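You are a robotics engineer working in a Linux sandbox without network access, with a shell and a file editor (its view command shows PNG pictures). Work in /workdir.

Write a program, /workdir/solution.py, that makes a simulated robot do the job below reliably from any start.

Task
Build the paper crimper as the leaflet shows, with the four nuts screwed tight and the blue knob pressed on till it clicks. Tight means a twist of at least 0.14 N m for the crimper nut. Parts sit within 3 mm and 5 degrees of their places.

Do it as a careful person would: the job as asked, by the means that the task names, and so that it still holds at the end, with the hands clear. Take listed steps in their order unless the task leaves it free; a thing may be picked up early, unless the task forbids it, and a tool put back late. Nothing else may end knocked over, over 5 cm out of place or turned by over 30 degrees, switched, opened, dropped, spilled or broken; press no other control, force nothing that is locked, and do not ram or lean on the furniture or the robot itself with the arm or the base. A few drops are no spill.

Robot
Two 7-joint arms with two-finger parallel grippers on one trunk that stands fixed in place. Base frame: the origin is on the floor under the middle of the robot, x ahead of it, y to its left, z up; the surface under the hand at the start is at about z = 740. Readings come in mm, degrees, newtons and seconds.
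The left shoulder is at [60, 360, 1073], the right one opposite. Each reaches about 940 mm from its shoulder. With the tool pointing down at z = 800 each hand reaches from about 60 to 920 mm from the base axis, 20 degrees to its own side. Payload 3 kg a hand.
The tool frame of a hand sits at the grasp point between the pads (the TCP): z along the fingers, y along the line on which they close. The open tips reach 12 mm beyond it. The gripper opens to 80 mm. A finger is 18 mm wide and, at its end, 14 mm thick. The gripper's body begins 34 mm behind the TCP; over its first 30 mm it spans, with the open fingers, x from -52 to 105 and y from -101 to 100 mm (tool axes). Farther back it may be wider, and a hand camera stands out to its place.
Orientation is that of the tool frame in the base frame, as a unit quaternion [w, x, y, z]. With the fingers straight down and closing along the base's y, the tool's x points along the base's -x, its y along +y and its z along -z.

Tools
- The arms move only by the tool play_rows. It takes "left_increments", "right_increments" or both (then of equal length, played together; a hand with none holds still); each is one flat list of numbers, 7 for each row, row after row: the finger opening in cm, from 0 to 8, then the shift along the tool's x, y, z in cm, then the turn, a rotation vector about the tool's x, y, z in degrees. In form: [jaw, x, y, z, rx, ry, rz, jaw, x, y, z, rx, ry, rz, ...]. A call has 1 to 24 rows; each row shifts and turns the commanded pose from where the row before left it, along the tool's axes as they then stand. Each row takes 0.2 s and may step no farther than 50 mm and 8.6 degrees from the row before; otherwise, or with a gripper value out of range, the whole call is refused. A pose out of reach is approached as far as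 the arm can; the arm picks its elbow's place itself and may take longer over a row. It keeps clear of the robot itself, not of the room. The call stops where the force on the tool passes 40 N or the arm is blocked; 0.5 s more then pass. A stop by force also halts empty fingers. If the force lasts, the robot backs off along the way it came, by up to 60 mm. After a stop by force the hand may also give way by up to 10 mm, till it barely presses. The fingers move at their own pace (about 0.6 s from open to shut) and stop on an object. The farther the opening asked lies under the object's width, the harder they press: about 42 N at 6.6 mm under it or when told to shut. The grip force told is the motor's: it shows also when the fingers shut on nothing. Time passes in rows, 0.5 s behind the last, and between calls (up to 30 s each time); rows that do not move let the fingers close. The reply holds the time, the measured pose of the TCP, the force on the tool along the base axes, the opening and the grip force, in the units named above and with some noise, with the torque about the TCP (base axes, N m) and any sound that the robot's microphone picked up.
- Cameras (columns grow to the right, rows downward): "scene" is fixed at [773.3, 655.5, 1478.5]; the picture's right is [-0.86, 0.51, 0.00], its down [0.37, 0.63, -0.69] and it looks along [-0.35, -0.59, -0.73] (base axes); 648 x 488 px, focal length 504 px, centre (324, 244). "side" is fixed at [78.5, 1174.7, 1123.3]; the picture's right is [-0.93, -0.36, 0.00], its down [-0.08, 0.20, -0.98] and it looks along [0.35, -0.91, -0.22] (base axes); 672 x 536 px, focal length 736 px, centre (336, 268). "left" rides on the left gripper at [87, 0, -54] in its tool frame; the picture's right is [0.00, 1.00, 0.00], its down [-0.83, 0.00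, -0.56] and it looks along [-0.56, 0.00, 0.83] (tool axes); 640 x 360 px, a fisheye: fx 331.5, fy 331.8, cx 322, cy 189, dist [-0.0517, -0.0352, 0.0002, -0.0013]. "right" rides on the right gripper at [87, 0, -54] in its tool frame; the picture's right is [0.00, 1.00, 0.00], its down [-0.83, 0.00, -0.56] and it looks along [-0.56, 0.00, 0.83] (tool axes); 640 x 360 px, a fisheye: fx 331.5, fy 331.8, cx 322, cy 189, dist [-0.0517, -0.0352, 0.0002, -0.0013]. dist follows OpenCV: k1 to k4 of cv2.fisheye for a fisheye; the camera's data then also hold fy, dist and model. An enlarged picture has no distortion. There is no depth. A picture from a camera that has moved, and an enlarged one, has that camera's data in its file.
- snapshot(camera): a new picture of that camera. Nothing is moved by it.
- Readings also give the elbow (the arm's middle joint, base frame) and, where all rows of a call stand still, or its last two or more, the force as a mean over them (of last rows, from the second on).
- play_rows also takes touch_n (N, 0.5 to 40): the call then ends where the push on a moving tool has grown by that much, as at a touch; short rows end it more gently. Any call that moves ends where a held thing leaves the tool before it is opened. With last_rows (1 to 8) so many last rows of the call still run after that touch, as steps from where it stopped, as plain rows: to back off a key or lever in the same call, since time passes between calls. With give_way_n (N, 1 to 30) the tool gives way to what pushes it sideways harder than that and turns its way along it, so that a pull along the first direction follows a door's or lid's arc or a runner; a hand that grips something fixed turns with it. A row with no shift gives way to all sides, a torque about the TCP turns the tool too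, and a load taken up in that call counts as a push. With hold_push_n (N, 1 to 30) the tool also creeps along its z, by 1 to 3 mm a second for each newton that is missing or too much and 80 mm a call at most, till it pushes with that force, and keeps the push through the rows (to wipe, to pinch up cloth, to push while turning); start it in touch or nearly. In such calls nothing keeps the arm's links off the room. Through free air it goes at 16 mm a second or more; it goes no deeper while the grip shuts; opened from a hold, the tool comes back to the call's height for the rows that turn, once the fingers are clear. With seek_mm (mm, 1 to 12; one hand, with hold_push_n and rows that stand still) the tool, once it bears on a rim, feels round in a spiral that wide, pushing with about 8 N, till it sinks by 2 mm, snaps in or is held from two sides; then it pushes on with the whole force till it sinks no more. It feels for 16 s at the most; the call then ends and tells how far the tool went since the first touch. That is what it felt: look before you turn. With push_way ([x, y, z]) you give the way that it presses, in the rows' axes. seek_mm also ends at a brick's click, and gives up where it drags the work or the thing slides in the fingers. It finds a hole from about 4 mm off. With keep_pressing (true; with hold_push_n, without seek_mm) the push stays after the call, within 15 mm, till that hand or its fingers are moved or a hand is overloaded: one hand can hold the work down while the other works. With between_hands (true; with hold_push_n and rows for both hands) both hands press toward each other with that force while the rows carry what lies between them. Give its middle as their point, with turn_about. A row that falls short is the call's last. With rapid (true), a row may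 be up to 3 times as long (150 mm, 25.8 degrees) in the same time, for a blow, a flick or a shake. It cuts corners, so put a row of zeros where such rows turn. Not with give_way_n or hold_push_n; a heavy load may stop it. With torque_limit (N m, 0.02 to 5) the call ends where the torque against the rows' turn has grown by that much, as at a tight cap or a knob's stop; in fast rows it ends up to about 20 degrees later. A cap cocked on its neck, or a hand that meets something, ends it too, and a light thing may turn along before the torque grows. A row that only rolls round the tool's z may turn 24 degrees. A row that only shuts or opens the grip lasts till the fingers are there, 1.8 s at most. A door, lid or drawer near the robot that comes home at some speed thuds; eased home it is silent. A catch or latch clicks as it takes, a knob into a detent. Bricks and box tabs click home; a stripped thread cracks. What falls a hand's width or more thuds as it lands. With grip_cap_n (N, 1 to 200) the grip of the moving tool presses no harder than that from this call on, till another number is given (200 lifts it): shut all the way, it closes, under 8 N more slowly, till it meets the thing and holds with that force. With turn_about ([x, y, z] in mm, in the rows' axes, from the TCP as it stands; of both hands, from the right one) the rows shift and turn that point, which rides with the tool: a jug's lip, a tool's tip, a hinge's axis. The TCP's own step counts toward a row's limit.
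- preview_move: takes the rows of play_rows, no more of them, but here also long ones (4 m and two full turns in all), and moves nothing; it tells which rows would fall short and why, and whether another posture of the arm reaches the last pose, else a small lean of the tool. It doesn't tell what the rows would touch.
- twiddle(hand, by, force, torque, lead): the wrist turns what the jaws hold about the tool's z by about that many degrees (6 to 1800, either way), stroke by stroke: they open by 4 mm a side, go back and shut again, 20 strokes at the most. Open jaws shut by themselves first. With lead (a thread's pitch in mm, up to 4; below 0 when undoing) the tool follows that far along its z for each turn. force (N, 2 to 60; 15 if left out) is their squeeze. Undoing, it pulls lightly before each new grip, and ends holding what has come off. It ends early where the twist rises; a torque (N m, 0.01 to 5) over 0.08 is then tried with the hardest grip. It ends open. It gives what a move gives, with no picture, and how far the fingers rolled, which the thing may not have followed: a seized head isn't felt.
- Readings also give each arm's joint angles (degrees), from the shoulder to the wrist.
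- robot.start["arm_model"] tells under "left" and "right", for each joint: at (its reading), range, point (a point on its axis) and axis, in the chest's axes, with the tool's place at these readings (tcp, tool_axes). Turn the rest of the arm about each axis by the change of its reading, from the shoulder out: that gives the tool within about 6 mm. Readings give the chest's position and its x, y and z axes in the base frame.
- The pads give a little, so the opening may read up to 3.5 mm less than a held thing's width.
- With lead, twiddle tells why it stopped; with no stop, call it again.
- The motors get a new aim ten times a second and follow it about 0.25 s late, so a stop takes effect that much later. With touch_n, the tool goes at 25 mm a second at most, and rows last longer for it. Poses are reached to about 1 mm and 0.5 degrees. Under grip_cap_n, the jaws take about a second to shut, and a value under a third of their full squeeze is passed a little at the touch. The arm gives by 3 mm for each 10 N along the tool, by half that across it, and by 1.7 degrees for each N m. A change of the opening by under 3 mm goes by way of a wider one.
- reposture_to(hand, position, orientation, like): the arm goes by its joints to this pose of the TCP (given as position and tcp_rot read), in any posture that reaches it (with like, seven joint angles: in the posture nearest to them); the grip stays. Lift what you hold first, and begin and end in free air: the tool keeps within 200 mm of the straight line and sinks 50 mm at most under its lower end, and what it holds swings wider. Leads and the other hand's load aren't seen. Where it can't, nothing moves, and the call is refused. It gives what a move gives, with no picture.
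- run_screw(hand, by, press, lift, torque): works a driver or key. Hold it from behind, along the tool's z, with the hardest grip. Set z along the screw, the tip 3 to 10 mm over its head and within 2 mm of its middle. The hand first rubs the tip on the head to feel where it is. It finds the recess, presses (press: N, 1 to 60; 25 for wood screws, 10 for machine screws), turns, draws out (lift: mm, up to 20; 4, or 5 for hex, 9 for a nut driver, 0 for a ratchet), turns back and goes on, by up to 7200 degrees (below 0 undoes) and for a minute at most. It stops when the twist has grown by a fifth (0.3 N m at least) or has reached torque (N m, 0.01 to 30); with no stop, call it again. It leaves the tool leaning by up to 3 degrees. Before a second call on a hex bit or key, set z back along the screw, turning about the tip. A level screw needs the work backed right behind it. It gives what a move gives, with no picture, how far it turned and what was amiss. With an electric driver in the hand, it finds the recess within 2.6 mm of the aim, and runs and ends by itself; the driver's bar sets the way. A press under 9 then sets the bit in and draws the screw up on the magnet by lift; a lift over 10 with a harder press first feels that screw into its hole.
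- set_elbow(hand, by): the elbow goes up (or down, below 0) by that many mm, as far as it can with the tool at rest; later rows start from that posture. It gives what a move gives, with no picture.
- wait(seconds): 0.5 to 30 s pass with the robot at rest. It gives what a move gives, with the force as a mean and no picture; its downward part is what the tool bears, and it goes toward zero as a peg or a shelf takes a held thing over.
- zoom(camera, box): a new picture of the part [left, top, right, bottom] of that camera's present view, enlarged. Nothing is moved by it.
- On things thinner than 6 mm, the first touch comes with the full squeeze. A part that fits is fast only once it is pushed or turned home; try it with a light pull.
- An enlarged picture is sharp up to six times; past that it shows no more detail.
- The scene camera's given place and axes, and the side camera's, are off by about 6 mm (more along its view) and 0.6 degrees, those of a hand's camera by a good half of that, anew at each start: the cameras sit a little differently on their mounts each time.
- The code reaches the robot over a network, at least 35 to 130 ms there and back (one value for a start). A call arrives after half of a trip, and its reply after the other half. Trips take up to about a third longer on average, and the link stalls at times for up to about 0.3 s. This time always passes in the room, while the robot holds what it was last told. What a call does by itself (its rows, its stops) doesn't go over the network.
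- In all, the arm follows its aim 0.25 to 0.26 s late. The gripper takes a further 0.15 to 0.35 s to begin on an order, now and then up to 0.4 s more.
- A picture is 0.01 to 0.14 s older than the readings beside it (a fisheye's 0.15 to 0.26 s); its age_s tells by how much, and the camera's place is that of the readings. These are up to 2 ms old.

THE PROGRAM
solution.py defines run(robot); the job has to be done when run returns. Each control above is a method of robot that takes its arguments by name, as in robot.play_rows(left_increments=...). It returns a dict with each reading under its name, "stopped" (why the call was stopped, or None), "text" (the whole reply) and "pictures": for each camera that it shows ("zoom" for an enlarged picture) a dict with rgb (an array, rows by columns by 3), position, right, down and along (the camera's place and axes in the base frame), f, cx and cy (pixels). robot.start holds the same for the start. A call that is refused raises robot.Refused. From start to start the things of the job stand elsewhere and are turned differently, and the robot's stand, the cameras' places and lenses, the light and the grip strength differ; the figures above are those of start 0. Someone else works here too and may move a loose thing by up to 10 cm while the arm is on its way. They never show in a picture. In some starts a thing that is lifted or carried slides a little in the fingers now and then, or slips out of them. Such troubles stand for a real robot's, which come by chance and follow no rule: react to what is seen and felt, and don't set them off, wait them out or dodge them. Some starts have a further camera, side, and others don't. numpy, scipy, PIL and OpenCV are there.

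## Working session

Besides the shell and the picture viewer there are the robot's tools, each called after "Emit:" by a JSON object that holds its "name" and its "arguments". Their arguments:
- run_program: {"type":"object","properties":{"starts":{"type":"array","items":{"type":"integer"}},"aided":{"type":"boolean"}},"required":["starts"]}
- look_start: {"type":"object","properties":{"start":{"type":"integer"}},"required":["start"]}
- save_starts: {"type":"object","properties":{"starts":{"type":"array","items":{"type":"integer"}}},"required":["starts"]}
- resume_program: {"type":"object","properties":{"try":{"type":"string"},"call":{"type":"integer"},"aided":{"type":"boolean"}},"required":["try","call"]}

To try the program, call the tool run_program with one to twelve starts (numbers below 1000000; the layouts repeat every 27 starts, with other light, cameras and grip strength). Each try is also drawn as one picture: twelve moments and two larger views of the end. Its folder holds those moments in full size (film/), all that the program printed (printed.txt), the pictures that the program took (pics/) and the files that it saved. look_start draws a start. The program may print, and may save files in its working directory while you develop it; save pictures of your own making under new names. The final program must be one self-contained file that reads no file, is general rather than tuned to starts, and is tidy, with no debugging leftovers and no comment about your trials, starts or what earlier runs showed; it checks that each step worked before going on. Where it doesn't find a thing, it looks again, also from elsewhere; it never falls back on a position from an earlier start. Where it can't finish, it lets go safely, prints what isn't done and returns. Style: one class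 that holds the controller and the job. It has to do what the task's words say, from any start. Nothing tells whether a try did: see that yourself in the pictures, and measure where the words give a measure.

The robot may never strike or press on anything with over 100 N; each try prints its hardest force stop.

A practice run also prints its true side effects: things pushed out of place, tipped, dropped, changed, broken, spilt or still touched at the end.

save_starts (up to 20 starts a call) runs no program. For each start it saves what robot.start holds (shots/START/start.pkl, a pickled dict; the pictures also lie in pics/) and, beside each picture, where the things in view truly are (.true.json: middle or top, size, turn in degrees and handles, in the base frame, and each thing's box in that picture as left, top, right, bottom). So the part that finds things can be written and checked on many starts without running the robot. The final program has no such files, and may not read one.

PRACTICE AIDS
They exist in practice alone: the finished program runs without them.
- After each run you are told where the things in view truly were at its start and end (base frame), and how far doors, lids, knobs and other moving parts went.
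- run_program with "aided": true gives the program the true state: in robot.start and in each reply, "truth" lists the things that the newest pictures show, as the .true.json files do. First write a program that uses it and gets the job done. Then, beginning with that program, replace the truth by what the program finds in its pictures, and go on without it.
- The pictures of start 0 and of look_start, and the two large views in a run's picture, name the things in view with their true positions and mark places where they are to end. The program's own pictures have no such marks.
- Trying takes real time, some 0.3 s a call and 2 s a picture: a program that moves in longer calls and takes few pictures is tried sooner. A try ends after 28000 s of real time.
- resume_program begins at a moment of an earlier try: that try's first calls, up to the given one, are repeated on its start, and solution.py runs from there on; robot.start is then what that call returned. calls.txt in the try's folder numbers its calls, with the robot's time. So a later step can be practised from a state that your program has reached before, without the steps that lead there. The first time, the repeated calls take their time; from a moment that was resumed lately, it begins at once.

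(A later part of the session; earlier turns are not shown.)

```bash
cd /workdir && cat src/35_fit.py src/40_map.py src/45_grasp.py
```

```text
# ---------------------------------------------------------------- edge models
# An edge sample is a 5 x 3 array: its point, its direction, the normals of the two faces that meet
# there and, for the outline of a cylinder, the signed radius by which it stands off the axis.

def straight(start, end, *faces, radius=0.0, spacing=3.5):
    start, end = np.array(start, float), np.array(end, float)
    count = max(2, round(norm(end - start) / spacing))
    return [(start + (end - start) * (i + 0.5) / count, unit(end - start), faces[0], faces[-1], (radius, 0, 0))
            for i in range(count)]


def ring(centre, radius, face, count, side=None, turns=1.0, first=X, lobes=0.0):
    """Samples of a circle on a face. It is seen from one more side too: from outside, unless another is given."""
    def point(angle):
        outward = np.cos(angle) * first + np.sin(angle) * np.cross(face, first)
        return centre + outward * (radius + lobes * np.cos(12 * angle)), outward

    return [(point(a)[0], unit(point(a + 0.01)[0] - point(a - 0.01)[0]), face,
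             point(a)[1] if side is None else side, 0 * X) for a in 2 * np.pi * turns * (np.arange(count) + 0.5) / count]


def flanks(start, end, radius, spacing=3.5):
    return [edge for side in (1, -1) for edge in straight(start, end, 0 * X, radius=side * radius, spacing=spacing)]


def rectangle(x, y, z, spacing):
    return [edge for side in (1, -1) for edge in
            straight((side * x, -y, z), (side * x, y, z), Z, spacing=spacing)
            + straight((-x, side * y, z), (x, side * y, z), Z, spacing=spacing)]


def bearing_edges(kind):
    (length, width, height), edges = np.subtract(HALF[kind], BEVEL), []
    for a, b in product((1, -1), repeat=2):
        face, notched = b * HALF[kind][2], b in NOTCHED_FACES[kind]
        edges += straight((a * length, b * width, -height), (a * length, b * width, height), a * X, b * Y)
        edges += straight((a * length, -width, b * height), (a * length, width, b * height), a * X, b * Z)
        edges += ring(np.array([a * POST_X, 0, face]), 3.65, b * Z, 14, side=b * Z)
        for end in (1, -1):
            edges += straight((end * 5.5 * notched, a * width, b * height), (end * length, a * width, b * height),
                              a * Y, b * Z, spacing=5)
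        if notched:
            edges += straight((a * 5.5, -width, face), (a * 5.5, width, face), b * Z, spacing=2.5)
            edges += ring(np.array([0, a * width, face]), 5.5, a * Y, 10, side=b * Z, turns=0.5, first=a * b * X)
    return edges


def roller_edges(kind):
    gear = [(point, direction, outward, outward, 0 * X) for point, direction, _, outward, _ in ring(43 * Z, 12.5, Z, 40)]
    edges = gear + flanks(-51 * Z, 51 * Z, 13.1, spacing=10)
    for end, tip in zip((-Z, Z), SHAFT_ENDS[kind]):
        edges += flanks(68 * end, tip * Z - 2 * end, 4.9, spacing=1.5)
        edges += ring(52.8 * end, 12.5, end, 40) + ring(tip * Z - 0.3 * end, 4.5, end, 18)
    return edges


def base_edges():
    edges = rectangle(47.6, 81.6, PLATE_TOP - 0.4, 9)
    for x, y in POSTS:
        edges += ring(np.array([x, y, POST_TOP]), 2.05, Z, 12, side=Z)
        edges += flanks((x, y, POST_TOP - 16), (x, y, POST_TOP - 1.5), 2.93, spacing=2.5)
    return edges


def edge_model(edges, discs=()):
    """Edge samples, and the discs (radius, z) that hide what lies behind them."""
    return SimpleNamespace(edges=np.array(edges, np.float32).transpose(1, 0, 2), discs=discs)


MODELS = {kind: edge_model(bearing_edges(kind)) for kind in BEARINGS}
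MODELS.update({kind: edge_model(roller_edges(kind), [(12, 52.8), (12, -52.8)]) for kind in ROLLERS})
MODELS[NUT] = edge_model(
    ring(7.5 * Z, 10.6, Z, 44) + ring(-2.5 * Z, 10.6, -Z, 32) + ring(-7.5 * Z, 7, -Z, 24)
    + ring(7.5 * Z, 3.3, Z, 20, side=Z) + ring(-7.5 * Z, 3.3, -Z, 20, side=-Z)
    + flanks(-2.5 * Z, 7.5 * Z, 10.85, spacing=1.5) + flanks(-7.5 * Z, -2.5 * Z, 7, spacing=1.2), [(11, -2.5)])
MODELS[KNOB] = edge_model(
    ring(15.5 * Z, 19.4, Z, 72, lobes=1.1) + ring(-0.5 * Z, 19.4, -Z, 72, lobes=1.1) + ring(-15.5 * Z, 10, -Z, 32)
    + flanks(-15.5 * Z, -0.5 * Z, 10, spacing=1.5), [(20.5, -0.5)])
MODELS[BASE] = edge_model(base_edges())
MODELS[BOARD] = edge_model(rectangle(160, 370, 0, 12))
MODELS[LEAFLET] = edge_model([edge for y in (210, -210) for edge in
                              straight((0, y, 0), (124, y, 265), LEAFLET_SLOPE[:3, 2], spacing=6)])


# ---------------------------------------------------------------- fitting a model to pictures

def sample(image, pixels, border=cv2.BORDER_CONSTANT):
    return cv2.remap(image, np.float32(pixels), None, cv2.INTER_LINEAR, borderMode=border)


def outline(model, view, frames):
    """For each pose and edge sample: its pixel, the direction across the edge there, and whether it shows."""
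    points, directions, first, second, radii = model.edges
    into = (inv(view.camera) @ frames).astype(np.float32)
    rotations, offsets = into[:, :3, :3].transpose(0, 2, 1), into[:, None, :3, 3]
    sight = -offsets @ into[:, :3, :3] - points
    points = points + radii[:, :1] * unit(np.cross(directions, sight))
    facing_us = np.maximum((first * sight).sum(2), (second * sight).sum(2)) > 0.08 * norm(offsets, axis=2)
    shows = facing_us | (radii[:, 0] != 0)
    for radius, z in model.discs:
        along = (z - points[..., 2:]) / (sight[..., 2:] + 1e-6)
        shows &= (along[..., 0] < 0.002) | (norm((points + along * sight)[..., :2], axis=2) > radius)
    pixels = to_pixels(view.lens, points @ rotations + offsets)
    ahead = to_pixels(view.lens, (points + directions) @ rotations + offsets) - pixels
    return pixels, unit(ahead[..., ::-1] * (1, -1)), shows & (sample(view.open, pixels) > 0.9)


def agreement(field, pixels, across):
    """How well the picture's edges run the model's way at these pixels, up to about 1."""
    values = sample(field, pixels)
    return values[..., 0] * (across[..., 0] ** 2 - across[..., 1] ** 2) + 2 * values[..., 1] * across.prod(-1)


def nearest_edges(view, pixels, across, reach):
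    """How far across its own direction each sample finds an edge in the picture, and how clear that is."""
    steps = np.arange(-reach - 1, reach + 1.1, 0.5)
    line = pixels[:, None] + steps[:, None] * across[:, None]
    profile = sum(sample(view.features, line + aside * across[:, None, ::-1] * (1, -1), cv2.BORDER_REPLICATE)
                  for aside in (-1.3, 0, 1.3)) / 3
    slope = norm(profile[:, 2:] - profile[:, :-2], axis=2)
    before, here, after = slope[:, :-2], slope[:, 1:-1], slope[:, 2:]
    distance = steps[2:-2] + np.clip(0.25 * (before - after) / np.minimum(before - 2 * here + after, -1e-6), -0.5, 0.5)
    merit = np.where((here >= before) & (here > after), np.sqrt(here) * np.exp(-(distance / reach) ** 2), 0)
    best = np.arange(len(pixels)), merit.argmax(1)
    return distance[best], (merit[best] > 0) * here[best] ** 2 / (here[best] ** 2 + FAINT_EDGE ** 2)


def fit(kind, views, guess, spread, axes=np.eye(4), search=True):
    """The pose near a guess at which a model meets the edges in the pictures.

    The spread tells how far the guess may be off: three shifts and three turns, in the given axes.
    The score is the share of the model's edges that were met; the evidence compares one model with another.
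    """
    model, spread, random = MODELS[kind], np.array(spread, float), np.random.default_rng(0)
    pivot = pose(axes[:3, :3], guess[:3, 3])

    def frames(changes):
        steps = np.tile(np.eye(4), (len(changes), 1, 1))
        steps[:, :3, :3] = Rotation.from_rotvec(changes[:, 3:] * spread[3:], degrees=True).as_matrix()
        steps[:, :3, 3] = changes[:, :3] * spread[:3]
        return pivot @ steps @ inv(pivot) @ guess

    def rate(changes, blur):
        total = count = 0
        for view in views:
            pixels, across, shows = outline(sparse, view, frames(changes))
            total = total + (agreement(view.fields[blur], pixels, across) * shows).sum(1)
            count = count + shows.sum(1)
        return total / (count + 5) - 0.002 * (changes ** 2).sum(1)

    def refine(change):
        for reach in (5, 4, 3, 2.5, 2, 2):
            slopes, misses, weights = [], [], []
            for view in views:
                pixels, across, shows = outline(model, view, frames(change + np.r_[[np.zeros(6)], 0.01 * np.eye(6)]))
                if shows[0].any():
                    pixels, across = pixels[:, shows[0]], across[0, shows[0]]
                    miss, clear = nearest_edges(view, pixels[0], across, reach)
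                    aligned = agreement(view.fields[0], pixels[:1] + miss[:, None] * across, across)[0] > 0
                    slopes += list(((pixels[1:] - pixels[0]) * across).sum(2).T / 0.01)
                    misses += list(miss)
                    weights += list(clear * aligned / (1 + (2 * miss / reach) ** 2) ** 2)
            if len(misses) < 10:
                return SimpleNamespace(frame=guess, score=0.0, evidence=-np.inf)
            weighted = np.array(slopes).T * weights / 4
            change = change + np.linalg.solve(weighted @ slopes + np.eye(6), weighted @ misses - change)
        return SimpleNamespace(frame=frames(change[None])[0], score=np.mean(weights),
                               evidence=np.sum(weights) - 0.3 * len(weights) - change @ change / 4)

    best, sparse = np.zeros((1, 6)), SimpleNamespace(edges=model.edges[:, ::2], discs=model.discs)
    starts = [best[0]]
    for scatter, blur in SEARCH_STAGES if search else ():
        changes = np.r_[best, best[random.integers(len(best), size=200)] + scatter * random.normal(size=(200, 6))]
        best = changes[np.argsort(-rate(changes, blur))[:10]]
        starts = [starts[0], best[0]]
    return max(map(refine, starts), key=lambda found: found.evidence)


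def calibrated(fits, base):
    """The camera mount and the base pose that best explain fits of the base from several tool poses."""
    marks = np.array([(x * grow, y * grow, z) for x, y in POSTS for grow, z in ((1, POST_TOP), (1.4, PLATE_TOP))])
    sights = [unit(apply(inv(found.view.camera) @ found.frame, marks)) for found in fits]

    def unpack(values):
        return MOUNT @ shift(*values[:3]) @ turn(*values[3:6]), base @ shift(*values[6:9]) @ turn(z=values[9])

    def misses(values):
        mount, frame = unpack(values)
        expected = [unit(apply(inv(found.view.tool @ mount) @ frame, marks)) for found in fits]
        return np.r_[1000 * np.ravel(np.subtract(expected, sights)), values / (4, 4, 6, 0.6, 0.6, 0.6, 20, 20, 10, 5)]

    solution = least_squares(misses, np.zeros(10), loss="soft_l1")
    if np.median(abs(solution.fun)) > 2:
        raise RuntimeError("the pictures of the base do not agree")
    return unpack(solution.x)


# ---------------------------------------------------------------- spotting parts on the table

MAP_CELL = 2.0
MAP = np.stack(np.meshgrid(np.arange(150, 950, MAP_CELL), np.arange(-700, 660, MAP_CELL), TABLE_Z + 22,
                           indexing="ij"), -1)[:, :, 0].astype(np.float32)


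def map_cell(frame):
    return tuple(np.int32(np.clip((frame[:2, 3] - MAP[0, 0, :2]) / MAP_CELL, 0, np.subtract(MAP.shape[:2], 1))))


def from_above(view):
    """A picture's features laid on the map, and how steeply it sees each cell (0 where it does not)."""
    pixels = to_pixels(view.lens, apply(inv(view.camera), MAP))
    steepness = unit(view.camera[:3, 3] - MAP)[..., 2]
    return sample(view.features, pixels, cv2.BORDER_REPLICATE), steepness * (sample(view.open, pixels) > 0.9)


def greenest_place(views):
    """The middle of the largest deep teal patch, which is the crimper's plate."""
    total, weight = 0, 1e-6
    for view in views:
        features, steepness = from_above(view)
        total, weight = total + features[..., 1:].sum(2) * steepness ** 8, weight + steepness ** 8
    tint = cv2.GaussianBlur(np.maximum(total / weight, -0.6), (0, 0), 28 / MAP_CELL)
    return MAP[np.unravel_index(tint.argmin(), tint.shape)]


def colour_masks(features, wood):
    """How much each cell looks like each kind of part, from 0 to 1, judged against the board's colour."""
    light, red, yellow = np.moveaxis(features - wood, 2, 0)
    grey = (abs(red + 0.17) < 0.1) & (abs(yellow + 0.37) < 0.17)
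    around = cv2.dilate(cv2.medianBlur(light, 5), np.ones((21, 21)))
    black = grey * np.clip((np.minimum(around, 0.15) - light - 0.15) / 0.35, 0, 1)
    steel = grey * np.clip(cv2.blur(abs(light - cv2.blur(light, (3, 3))) * grey, (5, 5)) / 0.025, 0, 1) * (1 - black)
    gold = ((yellow - 2 * red > 0.2) & (yellow > -0.15)) | ((light > 0.45) & (yellow > -0.3))
    return {LOWER: black, MIDDLE: gold, CAP: (red > 0.25) & (yellow < 0.4), NUT: gold, KNOB: yellow < -0.68,
            DRIVE: steel, TOP: steel}


def stencil(kind, angle):
    """A filter that is 1 on a lone patch of this part's size and falls with like colour around it."""
    reach = np.arange(-72, 73, 2 * MAP_CELL)
    x, y = np.moveaxis(abs(np.stack(np.meshgrid(reach, reach, indexing="ij"), -1) @ turn(z=angle)[:2, :2]), 2, 0)
    length, width = FOOTPRINT[kind]
    outside = np.maximum(x - length, y - width) if length > width else np.hypot(x, y) - length
    inner, outer = outside < -1, (outside > 9) & (outside < 16)
    if length == width:
        return np.float32(inner / inner.sum() - 3 * outer / outer.sum())
    beyond = (y < width) & (outside > 9) & (outside < 24)
    return np.float32(inner / inner.sum() - 1.3 * outer / outer.sum() - 0.6 * beyond / beyond.sum())


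STENCILS = {kind: [(angle, stencil(kind, angle)) for angle in range(0, 180, 12 if length > width else 180)]
            for kind, (length, width) in FOOTPRINT.items()}


def spot(kind, mask):
    """Places where a colour mask shows a patch like this part: a level pose along it, and a score up to 1."""
    mask = cv2.resize(np.float32(mask), None, fx=0.5, fy=0.5, interpolation=cv2.INTER_AREA)
    scores = np.array([cv2.filter2D(mask, -1, stencil, borderType=cv2.BORDER_CONSTANT) for _, stencil in STENCILS[kind]])
    best, found = scores.max(0), []
    while best.max() > 0.25:
        i, j = np.unravel_index(best.argmax(), best.shape)
        frame = shift(*MAP[2 * i, 2 * j] + (1, 1, 0)) @ turn(z=STENCILS[kind][scores[:, i, j].argmax()][0])
        found.append(SimpleNamespace(kind=kind, frame=frame, score=float(best[i, j])))
        along = frame[1::-1, 0] * np.ptp(FOOTPRINT[kind]) / (2 * MAP_CELL)
        cv2.line(best, *(np.int32(np.add((j, i), side * along)).tolist() for side in (1, -1)), 0, 12)
    return found


def lying_guesses(kind):
    """The ways in which a part may lie along a patch, the usual one first, each with its spread."""
    if kind in BEARINGS:
        return [(turn(x=roll), (5, 5, 3.5, 7, 7, 9)) for roll in ((0, 90) if kind == MIDDLE else (0, 90, 180, 270))]
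    if kind in ROLLERS:
        return [(shift(x=along) @ turn(y=pitch), (6, 4, 2.5, 0.1, 1, 4)) for along in (0, 14, -14) for pitch in (90, -90)]
    flat = [(turn(x=roll) @ turn(z=phase), (5, 5, 3.5, 3, 3, 10)) for roll in (0, 180) for phase in (0, 15)]
    return flat + [(turn(z=angle) @ turn(x=75), (5, 5, 3.5, 15, 15, 20)) for angle in range(0, 360, 45)]


def gear_tint(views, frame):
    """How the colour of a roller's +z end differs from that of its ribs."""
    across = unit(np.cross(frame[:3, 2], Z))
    arc = [12 * (Z * np.cos(angle) + across * np.sin(angle)) for angle in np.linspace(-0.6, 0.6, 15)]
    points = apply(frame, np.outer([44, 46, 48, 50, 30, 32, 34, 36], Z))[:, None] + arc
    bands = np.mean([sample(view.features, to_pixels(view.lens, apply(inv(view.camera), points))) for view in views], 0)
    return bands[:4].mean((0, 1)) - bands[4:].mean((0, 1))


def lying_pose(kind, views, patch, sight, ground):
    """The pose of the part at a patch that was seen along a line of sight, or None if there is no such part."""
    fits = []
    for lying, spread in lying_guesses(kind):
        guess = patch @ lying
        rise = ground + 6 * (kind in ROLLERS) - lowest_point(kind, guess)
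        guess = shift(*sight[:2] / sight[2] * (rise + 4), rise) @ guess
        fits.append(fit(kind, views, guess, spread, patch))
    fits[0].evidence += 8 * (kind not in ROLLERS)
    best = max(fits, key=lambda found: found.evidence)
    frame = best.frame
    off_sight = np.cross(frame[:3, 3] - patch[:3, 3], sight)
    if best.score < (0.4 if kind in BEARINGS else 0.3) or norm(off_sight) > (30 if kind in ROLLERS else 12):
        return None
    if kind in ROLLERS:
        frame = max(frame, frame @ turn(x=180), key=lambda either: norm(gear_tint(views, either)))
        if (gear_tint(views, frame)[2] < -0.25) != (kind == DRIVE):
            return None
    if kind in (NUT, *ROLLERS):
        frame = frame @ turn(z=np.degrees(np.arctan2(frame[2, 1], frame[2, 0])))
    return frame


# ---------------------------------------------------------------- grasps and seats

def grasps(kind):
    """The tool poses that hold a part, in its frame; each with the width between the pads and a cost."""
    half, found = np.array(HALF[kind]), []
    if kind in BEARINGS:
        closings = [(turn(), 0.0), (turn(z=90), 0.4), (turn(x=90), 0.4)]
    else:
        closings = [(turn(z=angle), 0.0) for angle in range(15, 195, 30 if kind == KNOB else 15)]
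    for (closing, cost), angle, flip in product(closings, range(0, 360, 15), (0, 180)):
        tool = closing @ turn(y=angle) @ DOWN @ turn(z=flip)
        if kind in BEARINGS:
            height, back = 0, 1 + np.min(half / (abs(tool[:3, 2]) + 1e-9))
            width = 2 * abs(tool[:3, 1]) @ half
        else:
            height, back, width = ROUND_GRIP[kind]
        found.append((shift(z=height) @ tool @ shift(z=-back), width, cost))
    return found


def likenesses(kind):
    """The turns after which a part looks the same."""
    if kind not in BEARINGS:
        return [turn(z=angle) for angle in range(0, 360, 30)]
    return [turn(), turn(z=180)] + [turn(x=180), turn(y=180)] * (kind == MIDDLE)


def make_seats():
    """The places of the parts in the crimper's frame, step by step as on the leaflet.

    Each has the way in, how far the part is engaged along that way, and how far it may slide by itself.
    """
    def seat(kind, frame, way=-Z):
        engaged = 15 if kind == KNOB else POST_TOP - lowest_point(kind, frame)
        return SimpleNamespace(kind=kind, frame=frame, way=way, engaged=engaged,
                               slide=engaged / 2 * (kind in BEARINGS), filled=False, done=False)

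    def pair(kind, height):
        return [seat(kind, shift(0, y, height)) for y in (POST_Y, -POST_Y)]

    return [pair(LOWER, 26), [seat(DRIVE, shift(z=38) @ turn(x=-90))],
            pair(MIDDLE, 51.5), [seat(TOP, shift(z=65) @ turn(x=-90))],
            pair(CAP, 73), [seat(NUT, shift(x, y, 95)) for x, y in POSTS],
            [seat(KNOB, shift(0, -100.5, 38) @ turn(x=90), Y)]]
```

```bash
cd /workdir && cat src/50_motion.py src/60_looking.py
```

```text
class CrimperBuilder:
    """The robot's controls, what is known of the table, and the job. A setback raises RuntimeError."""

    def __init__(self, robot):
        self.robot, self.state = robot, robot.start
        self.opening = {hand: 80.0 for hand in HANDS}
        self.mount = {hand: MOUNT for hand in HANDS}
        self.level = {}
        self.base = self.board = self.leaflet = self.held = None
        self.sightings, self.dead_ends, self.snags = [], [], []
        self.surveys, self.clicked = 0, False
        self.steps = make_seats()
        self.seats = [seat for step in self.steps for seat in step]

    # ------------------------------------------------------------ what stands where

    def crimper(self):
        things = [box(self.base, (x - 3, y - 3, 0), (x + 3, y + 3, POST_TOP)) for x, y in POSTS]
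        for seat in self.seats:
            if seat.filled:
                things += list(moved(self.base @ seat.frame, part_boxes(seat.kind)))
        return things

    def fixed_things(self):
        if self.base is None:
            return []
        ground = [box(self.board, (-163, -373, -20), (163, 373, 0)),
                  box(self.board, (-900, -900, -30), (900, 900, -BOARD_THICKNESS)),
                  box(self.base, (-48, -82, 0), (48, 82, PLATE_TOP))]
        return ground + self.crimper() + list(moved(self.leaflet, LEAFLET_BODY))

    def missing_kinds(self):
        return {seat.kind for seat in self.seats if not seat.filled}

    def sightings_beside(self, boxes):
        """The sightings of parts that are still needed, except for those at these boxes."""
        return [sighting for sighting in self.sightings if sighting.kind in self.missing_kinds()
                and clearance([box(sighting.frame, (0, 0, -20), (0, 0, 10))], boxes) > 13]

    def loose_things(self, but=()):
        """Rough boxes round the parts that were sighted, except for those at the given boxes."""
        return self.snags + [box(one.frame, (*np.negative(FOOTPRINT[one.kind]), -22), (*FOOTPRINT[one.kind], 12))
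                             for one in self.sightings_beside(but) if one.score > 0.7]

    def off_board(self, points):
        """How far points lie outside the board; below 0 where they are on it."""
        return (abs(apply(inv(self.board), points)[..., :2]) - (160, 370)).max(-1)

    # ------------------------------------------------------------ moving

    def tool(self, hand):
        rotation = Rotation.from_quat(np.roll(self.state[hand + "_tcp_rot"], -1)).as_matrix()
        return pose(rotation, self.state[hand + "_position"])

    def gap(self, hand):
        return self.state[hand + "_finger_gap"]

    def load(self, hand):
        """The boxes of what a hand holds, in its own frame."""
        if self.held is None or self.held.hand != hand:
            return []
        return list(moved(self.held.part, part_boxes(self.held.kind)))

    def rows(self, hand, path):
        steps = [inv(last) @ tool for last, tool in zip([self.tool(hand)] + path, path)]
        return [[self.opening[hand] / 10, *step[:3, 3] / 10, *rotation_vector(step)] for step in steps]

    def play(self, hand, path, rest=0, **options):
        """Moves a hand along a path and rests for some rows; tells whether it got through."""
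        rows = self.rows(hand, path) + rest * [[self.opening[hand] / 10] + 6 * [0.0]]
        for first in range(0, len(rows), 24):
            increments = {hand + "_increments": np.ravel(rows[first:first + 24]).tolist()}
            self.state = self.robot.play_rows(**increments, **options)
            sounds = self.state["text"].partition("heard")[2]
            self.clicked |= "snap" in sounds or "click" in sounds
            if self.state["stopped"]:
                return False
        return True

    def move(self, hand, goal, step=45.0, **options):
        return self.play(hand, tool_line(hand, [self.tool(hand), goal], step), **options)

    def feel(self, hand, goal, force=TOUCH):
        """Moves slowly toward a pose until the hand touches something; tells whether it got there."""
        return self.move(hand, goal, step=4, touch_n=force)

    def shifted(self, hand, offset):
        return shift(*offset) @ self.tool(hand)

    def set_fingers(self, hand, opening):
        self.opening[hand] = min(opening, 80)
        self.play(hand, [], rest=3)

    def steady(self, hand):
        """Waits till a hand has come to rest."""
        for _ in range(4):
            before = self.tool(hand)
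            self.play(hand, [], rest=1)
            if norm(self.tool(hand)[:3, 3] - before[:3, 3]) < 0.4:
                return

    def reaches(self, hand, stops):
        if strain(hand, np.array(stops)).max() > 1:
            return False
        self.park(OTHER[hand])
        path = tool_line(hand, [self.tool(hand)] + stops, 400, 60)
        reply = self.robot.preview_move(**{hand + "_increments": np.ravel(self.rows(hand, path)).tolist()})
        return "fall short" not in reply["text"]

    def route(self, hand, goal):
        """A path that rises, crosses over the loose parts and clear of all else, and sinks to a pose."""
        start = self.tool(hand)
        shape = HAND_BODY + finger_boxes(max(self.opening[hand], self.gap(hand))) + self.load(hand)
        things = self.fixed_things() + [box(np.eye(4), (0, -900, 0), (1200, 900, TABLE_Z + 42))]
        for height, detour in ((0, 0), (840, 0), (870, 0), (900, 0), (940, 0), (900, 100), (940, 180),
                               (1000, 100), (1050, 0)):
            crossing = [shift(z=max(0, height - end[2, 3])) @ end for end in (start, goal)]
            if detour:
                middle = np.mean([tool_coordinates(hand, stop) for stop in crossing], 0)
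                crossing.insert(1, tool_pose(middle[:3] - (detour, 0, 0), middle[3], middle[4:]))
            if all(clearance(moved(tool, shape), things) > 18 for tool in crossing + tool_line(hand, crossing, 20)):
                return tool_line(hand, [start] + crossing + [goal])
        raise RuntimeError(f"there is no clear way for the {hand} hand")

    def go(self, hand, goal):
        if not self.play(hand, self.route(hand, goal)):
            raise RuntimeError(f"the {hand} hand was stopped on its way: {self.state['stopped']}")

    def park(self, hand):
        parking = tool_pose(np.multiply(PARKING, (1, SIDE[hand], 1)))
        if norm(parking[:3, 3] - self.tool(hand)[:3, 3]) > 30:
            self.go(hand, parking)

    def travel(self, hand, goal):
        """Takes a hand to a pose and brings it to rest there, with the other hand out of the way."""
        self.park(OTHER[hand])
        self.go(hand, goal)
        self.steady(hand)

    # ------------------------------------------------------------ looking

    def picture(self, hand, points=None):
        """A picture from a hand's camera, enlarged to the region that holds these points."""
        if points is not None:
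            lens = self.robot.start["pictures"][hand]
            pixels = to_pixels(lens, apply(inv(self.tool(hand) @ self.mount[hand]), points))
            size, side = np.array(lens["rgb"].shape[1::-1]), max(np.ptp(pixels, axis=0).max(), 60)
            if side <= size.min():
                corner = np.clip((pixels.min(0) + pixels.max(0) - side) / 2, 0, size - side)
                return self.robot.zoom(camera=hand, box=[int(v) for v in (*corner, *corner + side)])["pictures"]["zoom"]
        return self.robot.snapshot(camera=hand)["pictures"][hand]

    def view_of(self, hand, picture, grain=1.0, shading=1.0):
        tool = pose((camera_of(picture) @ inv(MOUNT))[:3, :3], self.tool(hand)[:3, 3])
        view = make_view(picture, tool, self.mount[hand], grain, shading)
        return without(view, moved(tool, finger_boxes(self.gap(hand))))

    def close_views(self, hand, kind, points):
        """A coarse and a fine view of a thing that lies among these points."""
        picture = self.picture(hand, points)
        detail = picture["f"] / norm(np.mean(points, 0) - picture["position"])
        return [self.view_of(hand, picture, max(1, detail / wanted), SHADING[kind])
                for wanted in (2.3 if kind == NUT else 1.5, 4)]

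    def measure(self, hand, kind, guess, spread, axes=np.eye(4), hidden=()):
        """Fits a thing near a guess from where the hand stands, first coarsely and then finely."""
        margin = (2 * max(spread[:3]) + 3) * np.r_[np.eye(3), -np.eye(3)]
        points = (apply(guess, MODELS[kind].edges[0])[:, None] + margin).reshape(-1, 3)
        coarse, fine = (without(view, hidden) for view in self.close_views(hand, kind, points))
        found = fit(kind, [coarse], guess, spread, axes)
        found.frame, found.view = fit(kind, [fine], found.frame, spread, axes, search=False).frame, fine
        return found

    def measure_base(self, hand):
        """Measures where the base stands now, for it slides easily."""
        guess = shift(*self.base[:2, 3], self.level[hand]) @ turn(z=heading(self.base))
        for spread in (2, 8, 20):
            found = self.measure(hand, BASE, guess, (spread, spread, 0.2, 0.05, 0.05, spread / 2),
                                 hidden=moved(self.tool(hand), self.load(hand)))
            if found.score > 0.4:
                self.base = shift(*found.frame[:2, 3], self.level[hand]) @ turn(z=heading(found.frame))
                return
        raise RuntimeError("the base is not where it was")

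    def measure_held(self):
        """Measures how the part sits in the fingers."""
        held, tool = self.held, self.tool(self.held.hand)
        self.check_grip()
        for spread in (1, 4):
            found = self.measure(held.hand, held.kind, tool @ held.part,
                                 (2 * spread, 0.3, spread, 0.4, 2.5 * spread, 0.4), tool)
            if found.score > 0.4:
                held.part = inv(found.view.tool) @ found.frame
                return
        raise RuntimeError(f"the {held.kind} has turned in the fingers")

    def height_in(self, hand, seat):
        """How far a part is seen short of its seat; raises if it is not seen there."""
        frame, spread = self.base @ shift(*-1.5 * seat.way) @ seat.frame, 0.7 + 3 * abs(seat.way)
        found = self.measure(hand, seat.kind, frame, (*spread, 1, 10 if seat.kind == KNOB else 1, 1), self.base)
        if found.score < 0.25:
            raise RuntimeError(f"the {seat.kind} is not seen in its place")
        return (seat.frame - inv(self.base) @ found.frame)[:3, 3] @ seat.way

    def calibrate(self, hand):
        """Finds out how a camera sits on its hand by looking at the base from all round."""
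        middle, fits = apply(self.base, (0, 0, POST_TOP)), []
        ahead = azimuth(hand, middle)
        for distance, twist, swing, aside in CALIBRATION_STOPS:
            stop = facing(middle, distance, ahead + twist, apply(turn(z=ahead), swing), 27) @ shift(y=aside)
            if self.reaches(hand, [stop]):
                self.travel(hand, stop)
                fits.append(self.measure(hand, BASE, self.base, (6, 6, 5, 0.5, 0.5, 2)))
        fits = [found for found in fits if found.score > 0.5]
        if len(fits) < 4:
            raise RuntimeError(f"the {hand} camera has too few good views of the base")
        self.mount[hand], self.base = calibrated(fits, self.base)
        self.level[hand] = self.base[2, 3]
        self.board[2, 3], self.leaflet[2, 3] = self.level[hand], self.level[hand] - BOARD_THICKNESS

    # ------------------------------------------------------------ finding

    def survey(self):
        """Looks over the whole table, each time from other places, and notes where everything is."""
        dx, dy = SURVEY_SHIFTS[self.surveys % len(SURVEY_SHIFTS)]
        self.surveys, views = self.surveys + 1, []
        for hand, x, y in SURVEY_STOPS:
            self.opening[hand] = 80
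            distance, swing = (440, 0) if x > 500 else (400, 25)
            self.travel(hand, facing((x + dx, y + dy, TABLE_Z + 10), distance, swing=(0, swing, 0)))
            views.append(self.view_of(hand, self.picture(hand)))
        level = np.mean(list(self.level.values()) or TABLE_Z + BOARD_THICKNESS)
        guesses = [shift(*greenest_place(views)[:2], level) @ turn(z=angle) @ shift(y=aside)
                   for angle, aside in ((0, 0), (0, 25), (0, -25), (15, 0), (-15, 0))]
        guesses += [] if self.base is None else [self.base]
        found = max((fit(BASE, views, guess, (10, 10, 0.5, 0.05, 0.05, 5)) for guess in guesses),
                    key=lambda option: option.score)
        if found.score < 0.3:
            raise RuntimeError("the base was not found")
        self.base = shift(*found.frame[:2, 3], level) @ turn(z=heading(found.frame))
        self.board = fit(BOARD, views, self.base, (12, 12, 0.1, 0.01, 0.01, 2)).frame
        self.leaflet = fit(LEAFLET, views, self.board @ shift(165, 0, -BOARD_THICKNESS), (1, 40, 0.1, 0.01, 0.3, 1.5)).frame
        self.sightings = []
        for view in views:
            self.note(view)

    def note(self, view):
        """Spots parts in a view. They replace earlier sightings where it sees well, and are returned."""
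        features, steepness = from_above(without(view, self.crimper() + list(moved(self.leaflet, LEAFLET_FACE))))
        wood = (self.off_board(MAP) < -10) & (abs(apply(inv(self.board), MAP)[..., 1]) > 125) & (steepness > 0.5)
        if wood.sum() < 300:
            return []
        masks = colour_masks(features, np.median(features[wood], 0))
        fresh = [sighting for kind in self.missing_kinds() for sighting in spot(kind, masks[kind] * (steepness > 0.6))]
        well_seen = cv2.erode(np.float32(steepness), np.ones((35, 35))) > 0.8
        self.sightings = fresh + [old for old in self.sightings if not well_seen[map_cell(old.frame)]]
        return fresh

    def misses_at(self, sighting):
        return sum(kind == sighting.kind and apart(frame, sighting.frame) < 25 for kind, frame in self.dead_ends)

    def promise(self, sighting):
        """How likely a sighting is to be a part: less so far from the board, above all toward the robot."""
        far_off = max(0, self.off_board(sighting.frame[:3, 3]) - 40)
        toward_robot = sighting.frame[0, 3] < self.board[0, 3] - 200
        return sighting.score - far_off / (50 if toward_robot else 250) - 0.3 * self.misses_at(sighting)

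    def viewpoints(self, point, span, skip):
        """A hand and two poses side by side from which it sees a place; the best ones may be skipped."""
        options, things, crimper = [], self.fixed_things(), self.crimper()
        for hand, twist, (ahead, swing) in product(HANDS, (0, 45, -45, 90, -90), ((26, 0), (38, 0), (38, 20))):
            tool = facing(point, 205 + span / 2, twist, turn(z=twist)[:3, 1] * swing, ahead)
            pair = sorted((tool @ shift(y=side * 45) for side in (1, -1)), key=lambda stop: apart(stop, self.tool(hand)))
            sight = [box(shift(*place), (-12, -12, -6), (12, 12, 6))
                     for stop in pair for place in np.linspace(point, (stop @ MOUNT)[:3, 3], 12)[1:]]
            cost = (strain(hand, np.array(pair)).max() + abs(point[1] - SHOULDER[1] * SIDE[hand]) / 500
                    + abs(twist) / 200 + (ahead + swing) / 100 + (clearance(sight, crimper) < 0))
            options.append((cost, hand, pair))
        for _, hand, pair in sorted(options, key=lambda option: option[0])[2 * skip:]:
            if all(clearance(moved(stop, HAND_BODY), things) > 20 for stop in pair) and self.reaches(hand, pair):
                return hand, pair
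        return None, []

    def inspect(self, sighting):
        """The pose of the part at a sighting, from two close looks, or None if there is none."""
        kind, patch, eye, views = sighting.kind, sighting.frame, None, []
        span = max(HALF[kind]) + 18 + 20 * (kind in ROLLERS)
        hand, stops = self.viewpoints(patch[:3, 3], span, self.misses_at(sighting))
        for stop in stops:
            self.opening[hand] = 80
            self.travel(hand, stop)
            near = [fresh for fresh in self.note(self.view_of(hand, self.picture(hand)))
                    if fresh.kind == kind and apart(fresh.frame, sighting.frame) < 30]
            if near:
                patch, eye = max(near, key=lambda fresh: fresh.score).frame, apply(self.tool(hand), MOUNT[:3, 3])
            views.append(self.close_views(hand, kind, apply(patch, span * np.r_[np.eye(3), -np.eye(3)]))[0])
        if eye is None:
            return None
        sunk = np.clip(self.off_board(patch[:3, 3]) / 30 + 0.5, 0, 1)
        return lying_pose(kind, views, patch, unit(patch[:3, 3] - eye), self.board[2, 3] - sunk * BOARD_THICKNESS)

    def find(self, kind):
        """The pose of a loose part of this kind."""
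        for least in (0.55, 0.4, 0.25):
            for _ in range(5):
                best = max((one for one in self.sightings if one.kind == kind), key=self.promise, default=None)
                if best is None or self.promise(best) < least:
                    break
                frame = self.inspect(best)
                if frame is not None:
                    return frame
                self.dead_ends.append((kind, best.frame))
            self.survey()
        raise RuntimeError(f"no {kind} was found")
```

```bash
cd /workdir && cat src/70_handling.py src/80_job.py
```

```text
    # ------------------------------------------------------------ planning

    def holds(self, kind, frame):
        """The ways to pick a part up that clear all fixed things, each with a cost."""
        fixed, loose, found = self.fixed_things(), self.loose_things(but=moved(frame, part_boxes(kind))), []
        for grasp, width, cost in grasps(kind):
            lean = lean_of(-(frame @ grasp)[:3, 2])
            if lean > 55 or abs((frame @ grasp)[2, 1]) > 0.35:
                continue
            shape = HAND_BODY + finger_boxes(width + FINGER_ROOM)
            for back in (0, 2.5, 5):
                tool = frame @ grasp @ shift(z=-back)
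                if clearance(moved(tool, shape), fixed) > 1.5:
                    cost += (lean / 45) ** 2 + back / 15 + max(0, 3 - clearance(moved(tool, shape), loose)) / 15
                    found += [SimpleNamespace(kind=kind, hand=hand, tool=tool, part=inv(tool) @ frame, width=width,
                                              cost=cost + strain(hand, tool), reached=None) for hand in HANDS]
                    break
        return found

    def release_height(self, hold, seat, frame, neighbours):
        """How near to its seat the hand can bring a part before the hand touches anything."""
        shape, things = HAND_BODY + finger_boxes(hold.width + FINGER_ROOM), self.fixed_things() + neighbours
        for height in np.arange(np.ceil(seat.engaged), -1, -1):
            if clearance(moved(self.base @ shift(*-seat.way * height) @ frame @ inv(hold.part), shape), things) < 2:
                return height + 1
        return 0

    def has_room(self, hold, goal, frame):
        """Whether a hand can bring a part into a goal and let go of it there."""
        if goal.seat:
            return self.release_height(hold, goal.seat, inv(self.base) @ frame, goal.neighbours) <= goal.seat.slide
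        hand = list(moved(frame @ inv(hold.part), HAND_BODY + finger_boxes(hold.width + FINGER_ROOM)))
        part = list(moved(frame, part_boxes(hold.kind)))
        return (clearance(hand, self.fixed_things()) > 2 and clearance(part, self.crimper()) > 15
                and clearance(hand + part, goal.neighbours) > 0)

    def options(self, holds, goals):
        """Yields holds, goals and poses of the part in them that leave the hand room, the easiest first."""
        if not holds or not goals:
            return
        targets = [(goal, goal.frame @ likeness) for goal in goals for likeness in likenesses(holds[0].kind)]
        frames, prices = np.array([frame for _, frame in targets]), np.array([goal.cost for goal, _ in targets])
        costs = []
        for hold in holds:
            tools = frames @ inv(hold.part)
            leans, strains = lean_of(-tools[:, :3, 2]), strain(hold.hand, tools)
            usable = (leans < 80) & (strains < 1) & (tools[:, 2, 0] > -0.55) & (abs(tools[:, 2, 1]) < 0.35)
            if goals[0].seat:
                usable &= (tools[:, 2, 0] > -0.3) & (hold.kind != KNOB or hold.hand == "right")
            costs.append(np.where(usable, hold.cost + prices + 1.2 * (leans / 45) ** 2 + strains, np.inf))
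        costs = np.array(costs)
        for i, j in zip(*np.unravel_index(np.argsort(costs, axis=None)[:3000], costs.shape)):
            if costs[i, j] < np.inf and holds[i].reached is not False and self.has_room(holds[i], *targets[j]):
                yield holds[i], *targets[j]

    def choose(self, options):
        """The first of these options that the arm can reach, or None."""
        for hold, goal, frame in islice(options, 30):
            hold.reached = hold.reached or self.reaches(hold.hand, [shift(z=50) @ hold.tool, hold.tool])
            tool = frame @ inv(hold.part)
            if hold.reached and self.reaches(hold.hand, [shift(z=100) @ tool, tool]):
                return hold, goal, frame
        return None

    def free_spots(self, kind, roll, neighbours):
        """Goals on the emptiest spots of the board for a part that is rolled so far from upright."""
        def cost_of(spot):
            room = min(apart(spot, thing) - thing[3, :2].max() / 2 for thing in neighbours + self.crimper())
            efforts = [strain(hand, tool_pose(spot[:3, 3], azimuth(hand, spot[:3, 3]))) for hand in HANDS]
            return max(0, 110 - room) / 40 + max(efforts)

        def lying(spot, frame):
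            return shift(z=spot[2, 3] - lowest_point(kind, frame)) @ frame

        spots, goals = [self.board @ shift(x, y) for x in (-115, -65, -15, 35) for y in range(-120, 321, 40)], []
        for spot, angle in product(sorted(spots, key=cost_of)[:8], range(0, 360, 30)):
            cost, rest = cost_of(spot), lying(spot, spot @ turn(z=angle) @ turn(x=roll))
            goals += [SimpleNamespace(frame=lying(spot, rest @ turn(x=tilt)), rest=rest, seat=None,
                                      cost=cost + abs(tilt) / 30, neighbours=neighbours) for tilt in (0, 15, -15)]
        return goals

    def choose_spot(self, holds, neighbours, seats=()):
        """A plan to put a part down on a free spot, if possible so that it can go on into a seat from there."""
        verdicts = {}

        def leads_on(goal):
            key = goal.rest.tobytes()
            if key not in verdicts:
                verdicts[key] = any(self.options(self.holds(holds[0].kind, goal.rest), seats))
            return verdicts[key]

        for picky, roll in product((True, False) if seats else (False,), (0, 90, 180)):
            if holds and (holds[0].kind not in ROLLERS or roll == 90):
                options = self.options(holds, self.free_spots(holds[0].kind, roll, neighbours))
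                plan = self.choose(option for option in options if not picky or leads_on(option[1]))
                if plan:
                    return plan
        return None

    # ------------------------------------------------------------ handling

    def check_grip(self):
        if not -4.5 < self.gap(self.held.hand) - self.held.width < 2.5:
            raise RuntimeError(f"the {self.held.kind} is not held as it should be")

    def pick(self, hold):
        hand, kind = hold.hand, hold.kind
        closing = hold.tool[:3, 1]
        near = shift(*16 * unit(Z - closing * closing[2]))
        self.opening[hand] = 80
        self.travel(hand, shift(z=40) @ near @ hold.tool)
        frame = hold.tool @ hold.part
        found = self.measure(hand, kind, frame, (1.5, 1.5, 0.7, 1, 1, 2))
        if found.score < 0.3 or apart(found.frame, frame) > 5:
            self.note(self.view_of(hand, self.picture(hand)))
            raise RuntimeError(f"the {kind} is no longer where it was")
        frame[:3, 3] = found.frame[:3, 3]
        grasp = frame @ inv(hold.part)
        self.opening[hand] = min(80, hold.width + FINGER_ROOM)
        self.move(hand, shift(z=22) @ near @ grasp, rest=1)
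        if self.feel(hand, near @ grasp):
            self.feel(hand, grasp)
        if self.tool(hand)[2, 3] > grasp[2, 3] + 4:
            self.snags += list(moved(self.shifted(hand, -5 * Z), finger_boxes(self.gap(hand))))
            self.move(hand, shift(z=40) @ near @ grasp)
            raise RuntimeError(f"a finger met something beside the {kind}")
        hold.part[:3, 3] = (inv(self.tool(hand)) @ frame)[:3, 3] * (1, 0, 1)
        self.set_fingers(hand, 0)
        self.held, self.snags = hold, []
        self.move(hand, self.shifted(hand, 15 * Z), step=8)
        self.move(hand, self.shifted(hand, 45 * Z))
        self.check_grip()
        self.sightings = self.sightings_beside(moved(frame, part_boxes(kind)))

    def let_go(self):
        held, self.held = self.held, None
        self.set_fingers(held.hand, max(held.width, self.gap(held.hand)) + FINGER_ROOM)

    def put_down(self, frame):
        hand, kind, goal = self.held.hand, self.held.kind, frame @ inv(self.held.part)
        self.travel(hand, shift(z=45) @ goal)
        self.feel(hand, shift(z=-4) @ goal, 3)
        self.let_go()
        self.move(hand, self.shifted(hand, 60 * Z), step=20)
        self.sightings.append(SimpleNamespace(kind=kind, frame=shift(*frame[:2, 3], MAP[0, 0, 2]), score=1.1))

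    def insert(self, seat, frame):
        """Brings the held part into its seat, where it is to have this pose in the crimper's frame."""
        held, hand = self.held, self.held.hand

        def aim(height):
            return self.base @ shift(*-seat.way * height) @ frame @ inv(held.part)

        def height_now():
            return (frame - inv(self.base) @ self.tool(hand) @ held.part)[:3, 3] @ seat.way

        def lookout():
            hover = aim(seat.engaged + 12)
            return shift(z=max(0, self.base[2, 3] + POST_TOP + 35 - hover[2, 3])) @ hover

        self.travel(hand, lookout())
        for attempt in range(3):
            self.measure_base(hand)
            self.measure_held()
            release = self.release_height(held, seat, frame, self.loose_things())
            if release > seat.slide + 3:
                raise RuntimeError(f"the {seat.kind} sits too badly in the fingers")
            way, depth = self.base[:3, :3] @ seat.way, release or -1.5
            self.move(hand, aim(seat.engaged + 12), step=25)
            if seat.kind == KNOB:
                self.back_up()
            if all(self.feel(hand, aim(seat.engaged + gap)) for gap in (8, 5, 2)):
                self.feel(hand, aim(depth))
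            if attempt and height_now() > seat.engaged - 3:
                self.play(hand, [], rest=3, hold_push_n=8, seek_mm=3, push_way=(way @ self.tool(hand)[:3, :3]).tolist())
            if release + 3 < height_now() < seat.engaged - 3:
                self.feel(hand, self.shifted(hand, way * (height_now() - depth)), 2 * TOUCH)
            if seat.kind == KNOB and height_now() < seat.engaged - 3:
                self.press_till_click(hand, way)
            home = self.clicked if seat.kind == KNOB else height_now() < max(release + 4, seat.slide)
            seat.filled = home and self.gap(hand) > held.width / 2
            if seat.filled:
                self.let_go()
            self.move(hand, self.shifted(hand, -way * (seat.engaged + 12 - height_now())), step=15)
            if seat.kind == KNOB:
                self.move("left", self.shifted("left", 30 * way))
            self.move(hand, lookout())
            if seat.filled:
                return
            self.steady(hand)
        raise RuntimeError(f"the {seat.kind} does not go into its place")

    def back_up(self):
        """Sets the left fingertips against the far bearings, so that the knob's push does not move the base."""
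        def against(distance):
            return self.base @ tool_pose((0, POST_Y + distance, 46), 90, (-60, 0, 0))

        self.opening["left"], self.clicked = 24, False
        self.go("left", against(45))
        self.move("left", against(15), step=2, touch_n=3)

    def press_till_click(self, hand, way):
        for force in (15, 28):
            if not self.clicked:
                self.move(hand, self.shifted(hand, 15 * way), step=1.5, touch_n=force)

    def tighten(self, seat):
        """Runs a nut down its thread until it is tight, and sees that it has reached the cap."""
        seat.frame[2, 3], tight = TIGHT_NUT_Z, False

        def over(height):
            return tool_pose(apply(self.base @ seat.frame, (0, 0, HALF[NUT][2] + height)))

        hand = min(HANDS, key=lambda one: strain(one, over(0)) + apart(self.tool(one), over(0)) / 2000)
        for _ in range(7):
            self.opening[hand] = ROUND_GRIP[NUT][2] + FINGER_ROOM
            self.travel(hand, over(40))
            self.measure_base(hand)
            height = self.height_in(hand, seat)
            if tight and height < 2:
                return
            if not all(self.feel(hand, over(max(height, 0) + gap)) for gap in (16, 8, 0)):
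                continue
            self.state = self.robot.twiddle(hand=hand, by=1800, force=15, torque=TORQUE, lead=1.0)
            tight = "rose to the torque" in self.state["text"]
        raise RuntimeError("a nut does not get tight")

    # ------------------------------------------------------------ the job

    def get_ready(self):
        self.survey()
        for hand in HANDS:
            self.calibrate(hand)

    def add_part(self, seats):
        """Fetches a part and sets it into one of these seats, which is returned."""
        kind = seats[0].kind
        for _ in range(4):
            frame = self.find(kind)
            holds, neighbours = self.holds(kind, frame), self.loose_things(but=moved(frame, part_boxes(kind)))
            goals = [SimpleNamespace(frame=self.base @ seat.frame, seat=seat, cost=0, neighbours=neighbours)
                     for seat in seats if not seat.filled]
            plan = self.choose(self.options(holds, goals)) or self.choose_spot(holds, neighbours, goals)
            if plan is None:
                self.dead_ends.append((kind, frame))
                continue
            hold, goal, frame = plan
            self.pick(hold)
            if goal.seat:
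                self.insert(goal.seat, inv(self.base) @ frame)
                return goal.seat
            self.put_down(frame)
        raise RuntimeError(f"no {kind} can be taken up")

    def confirm(self, seat):
        """Sees that a part has reached its seat."""
        hand = min(HANDS, key=lambda one: apart(self.tool(one), self.base @ seat.frame))
        self.set_fingers(hand, 80)
        if abs(self.height_in(hand, seat)) > 3:
            raise RuntimeError(f"the {seat.kind} has not reached its place")

    def free_hands(self):
        """Puts down whatever is still held after a setback."""
        if self.held and self.gap(self.held.hand) < 3:
            self.held = None
        if self.held:
            self.held.reached = True
            plan = self.choose_spot([self.held], self.loose_things()) or self.choose_spot([self.held], [])
            if plan is None:
                raise RuntimeError(f"there is no place for the {self.held.kind}")
            self.put_down(plan[2])

    def persist(self, step, *arguments):
        """Does a step, and after a setback does it again with free hands."""
        for attempts_left in range(6, -1, -1):
            try:
                self.free_hands()
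                if attempts_left in (3, 1):
                    self.survey()
                return step(*arguments)
            except (RuntimeError, self.robot.Refused) as setback:
                if not attempts_left:
                    raise RuntimeError(setback) from setback

    def withdraw(self):
        for hand in HANDS:
            self.park(hand)

    def build(self):
        try:
            self.persist(self.get_ready)
            for seats in self.steps:
                for _ in seats:
                    seat = self.persist(self.add_part, seats)
                    self.persist(self.tighten if seat.kind == NUT else self.confirm, seat)
                    seat.done = True
            print("The paper crimper is built.")
        except RuntimeError as setback:
            print(f"Stopped: {setback}. Not done:", ", ".join(seat.kind for seat in self.seats if not seat.done))
        try:
            self.persist(self.withdraw)
        except RuntimeError as setback:
            print(f"The hands are not clear: {setback}.")


def run(robot):
    CrimperBuilder(robot).build()
```

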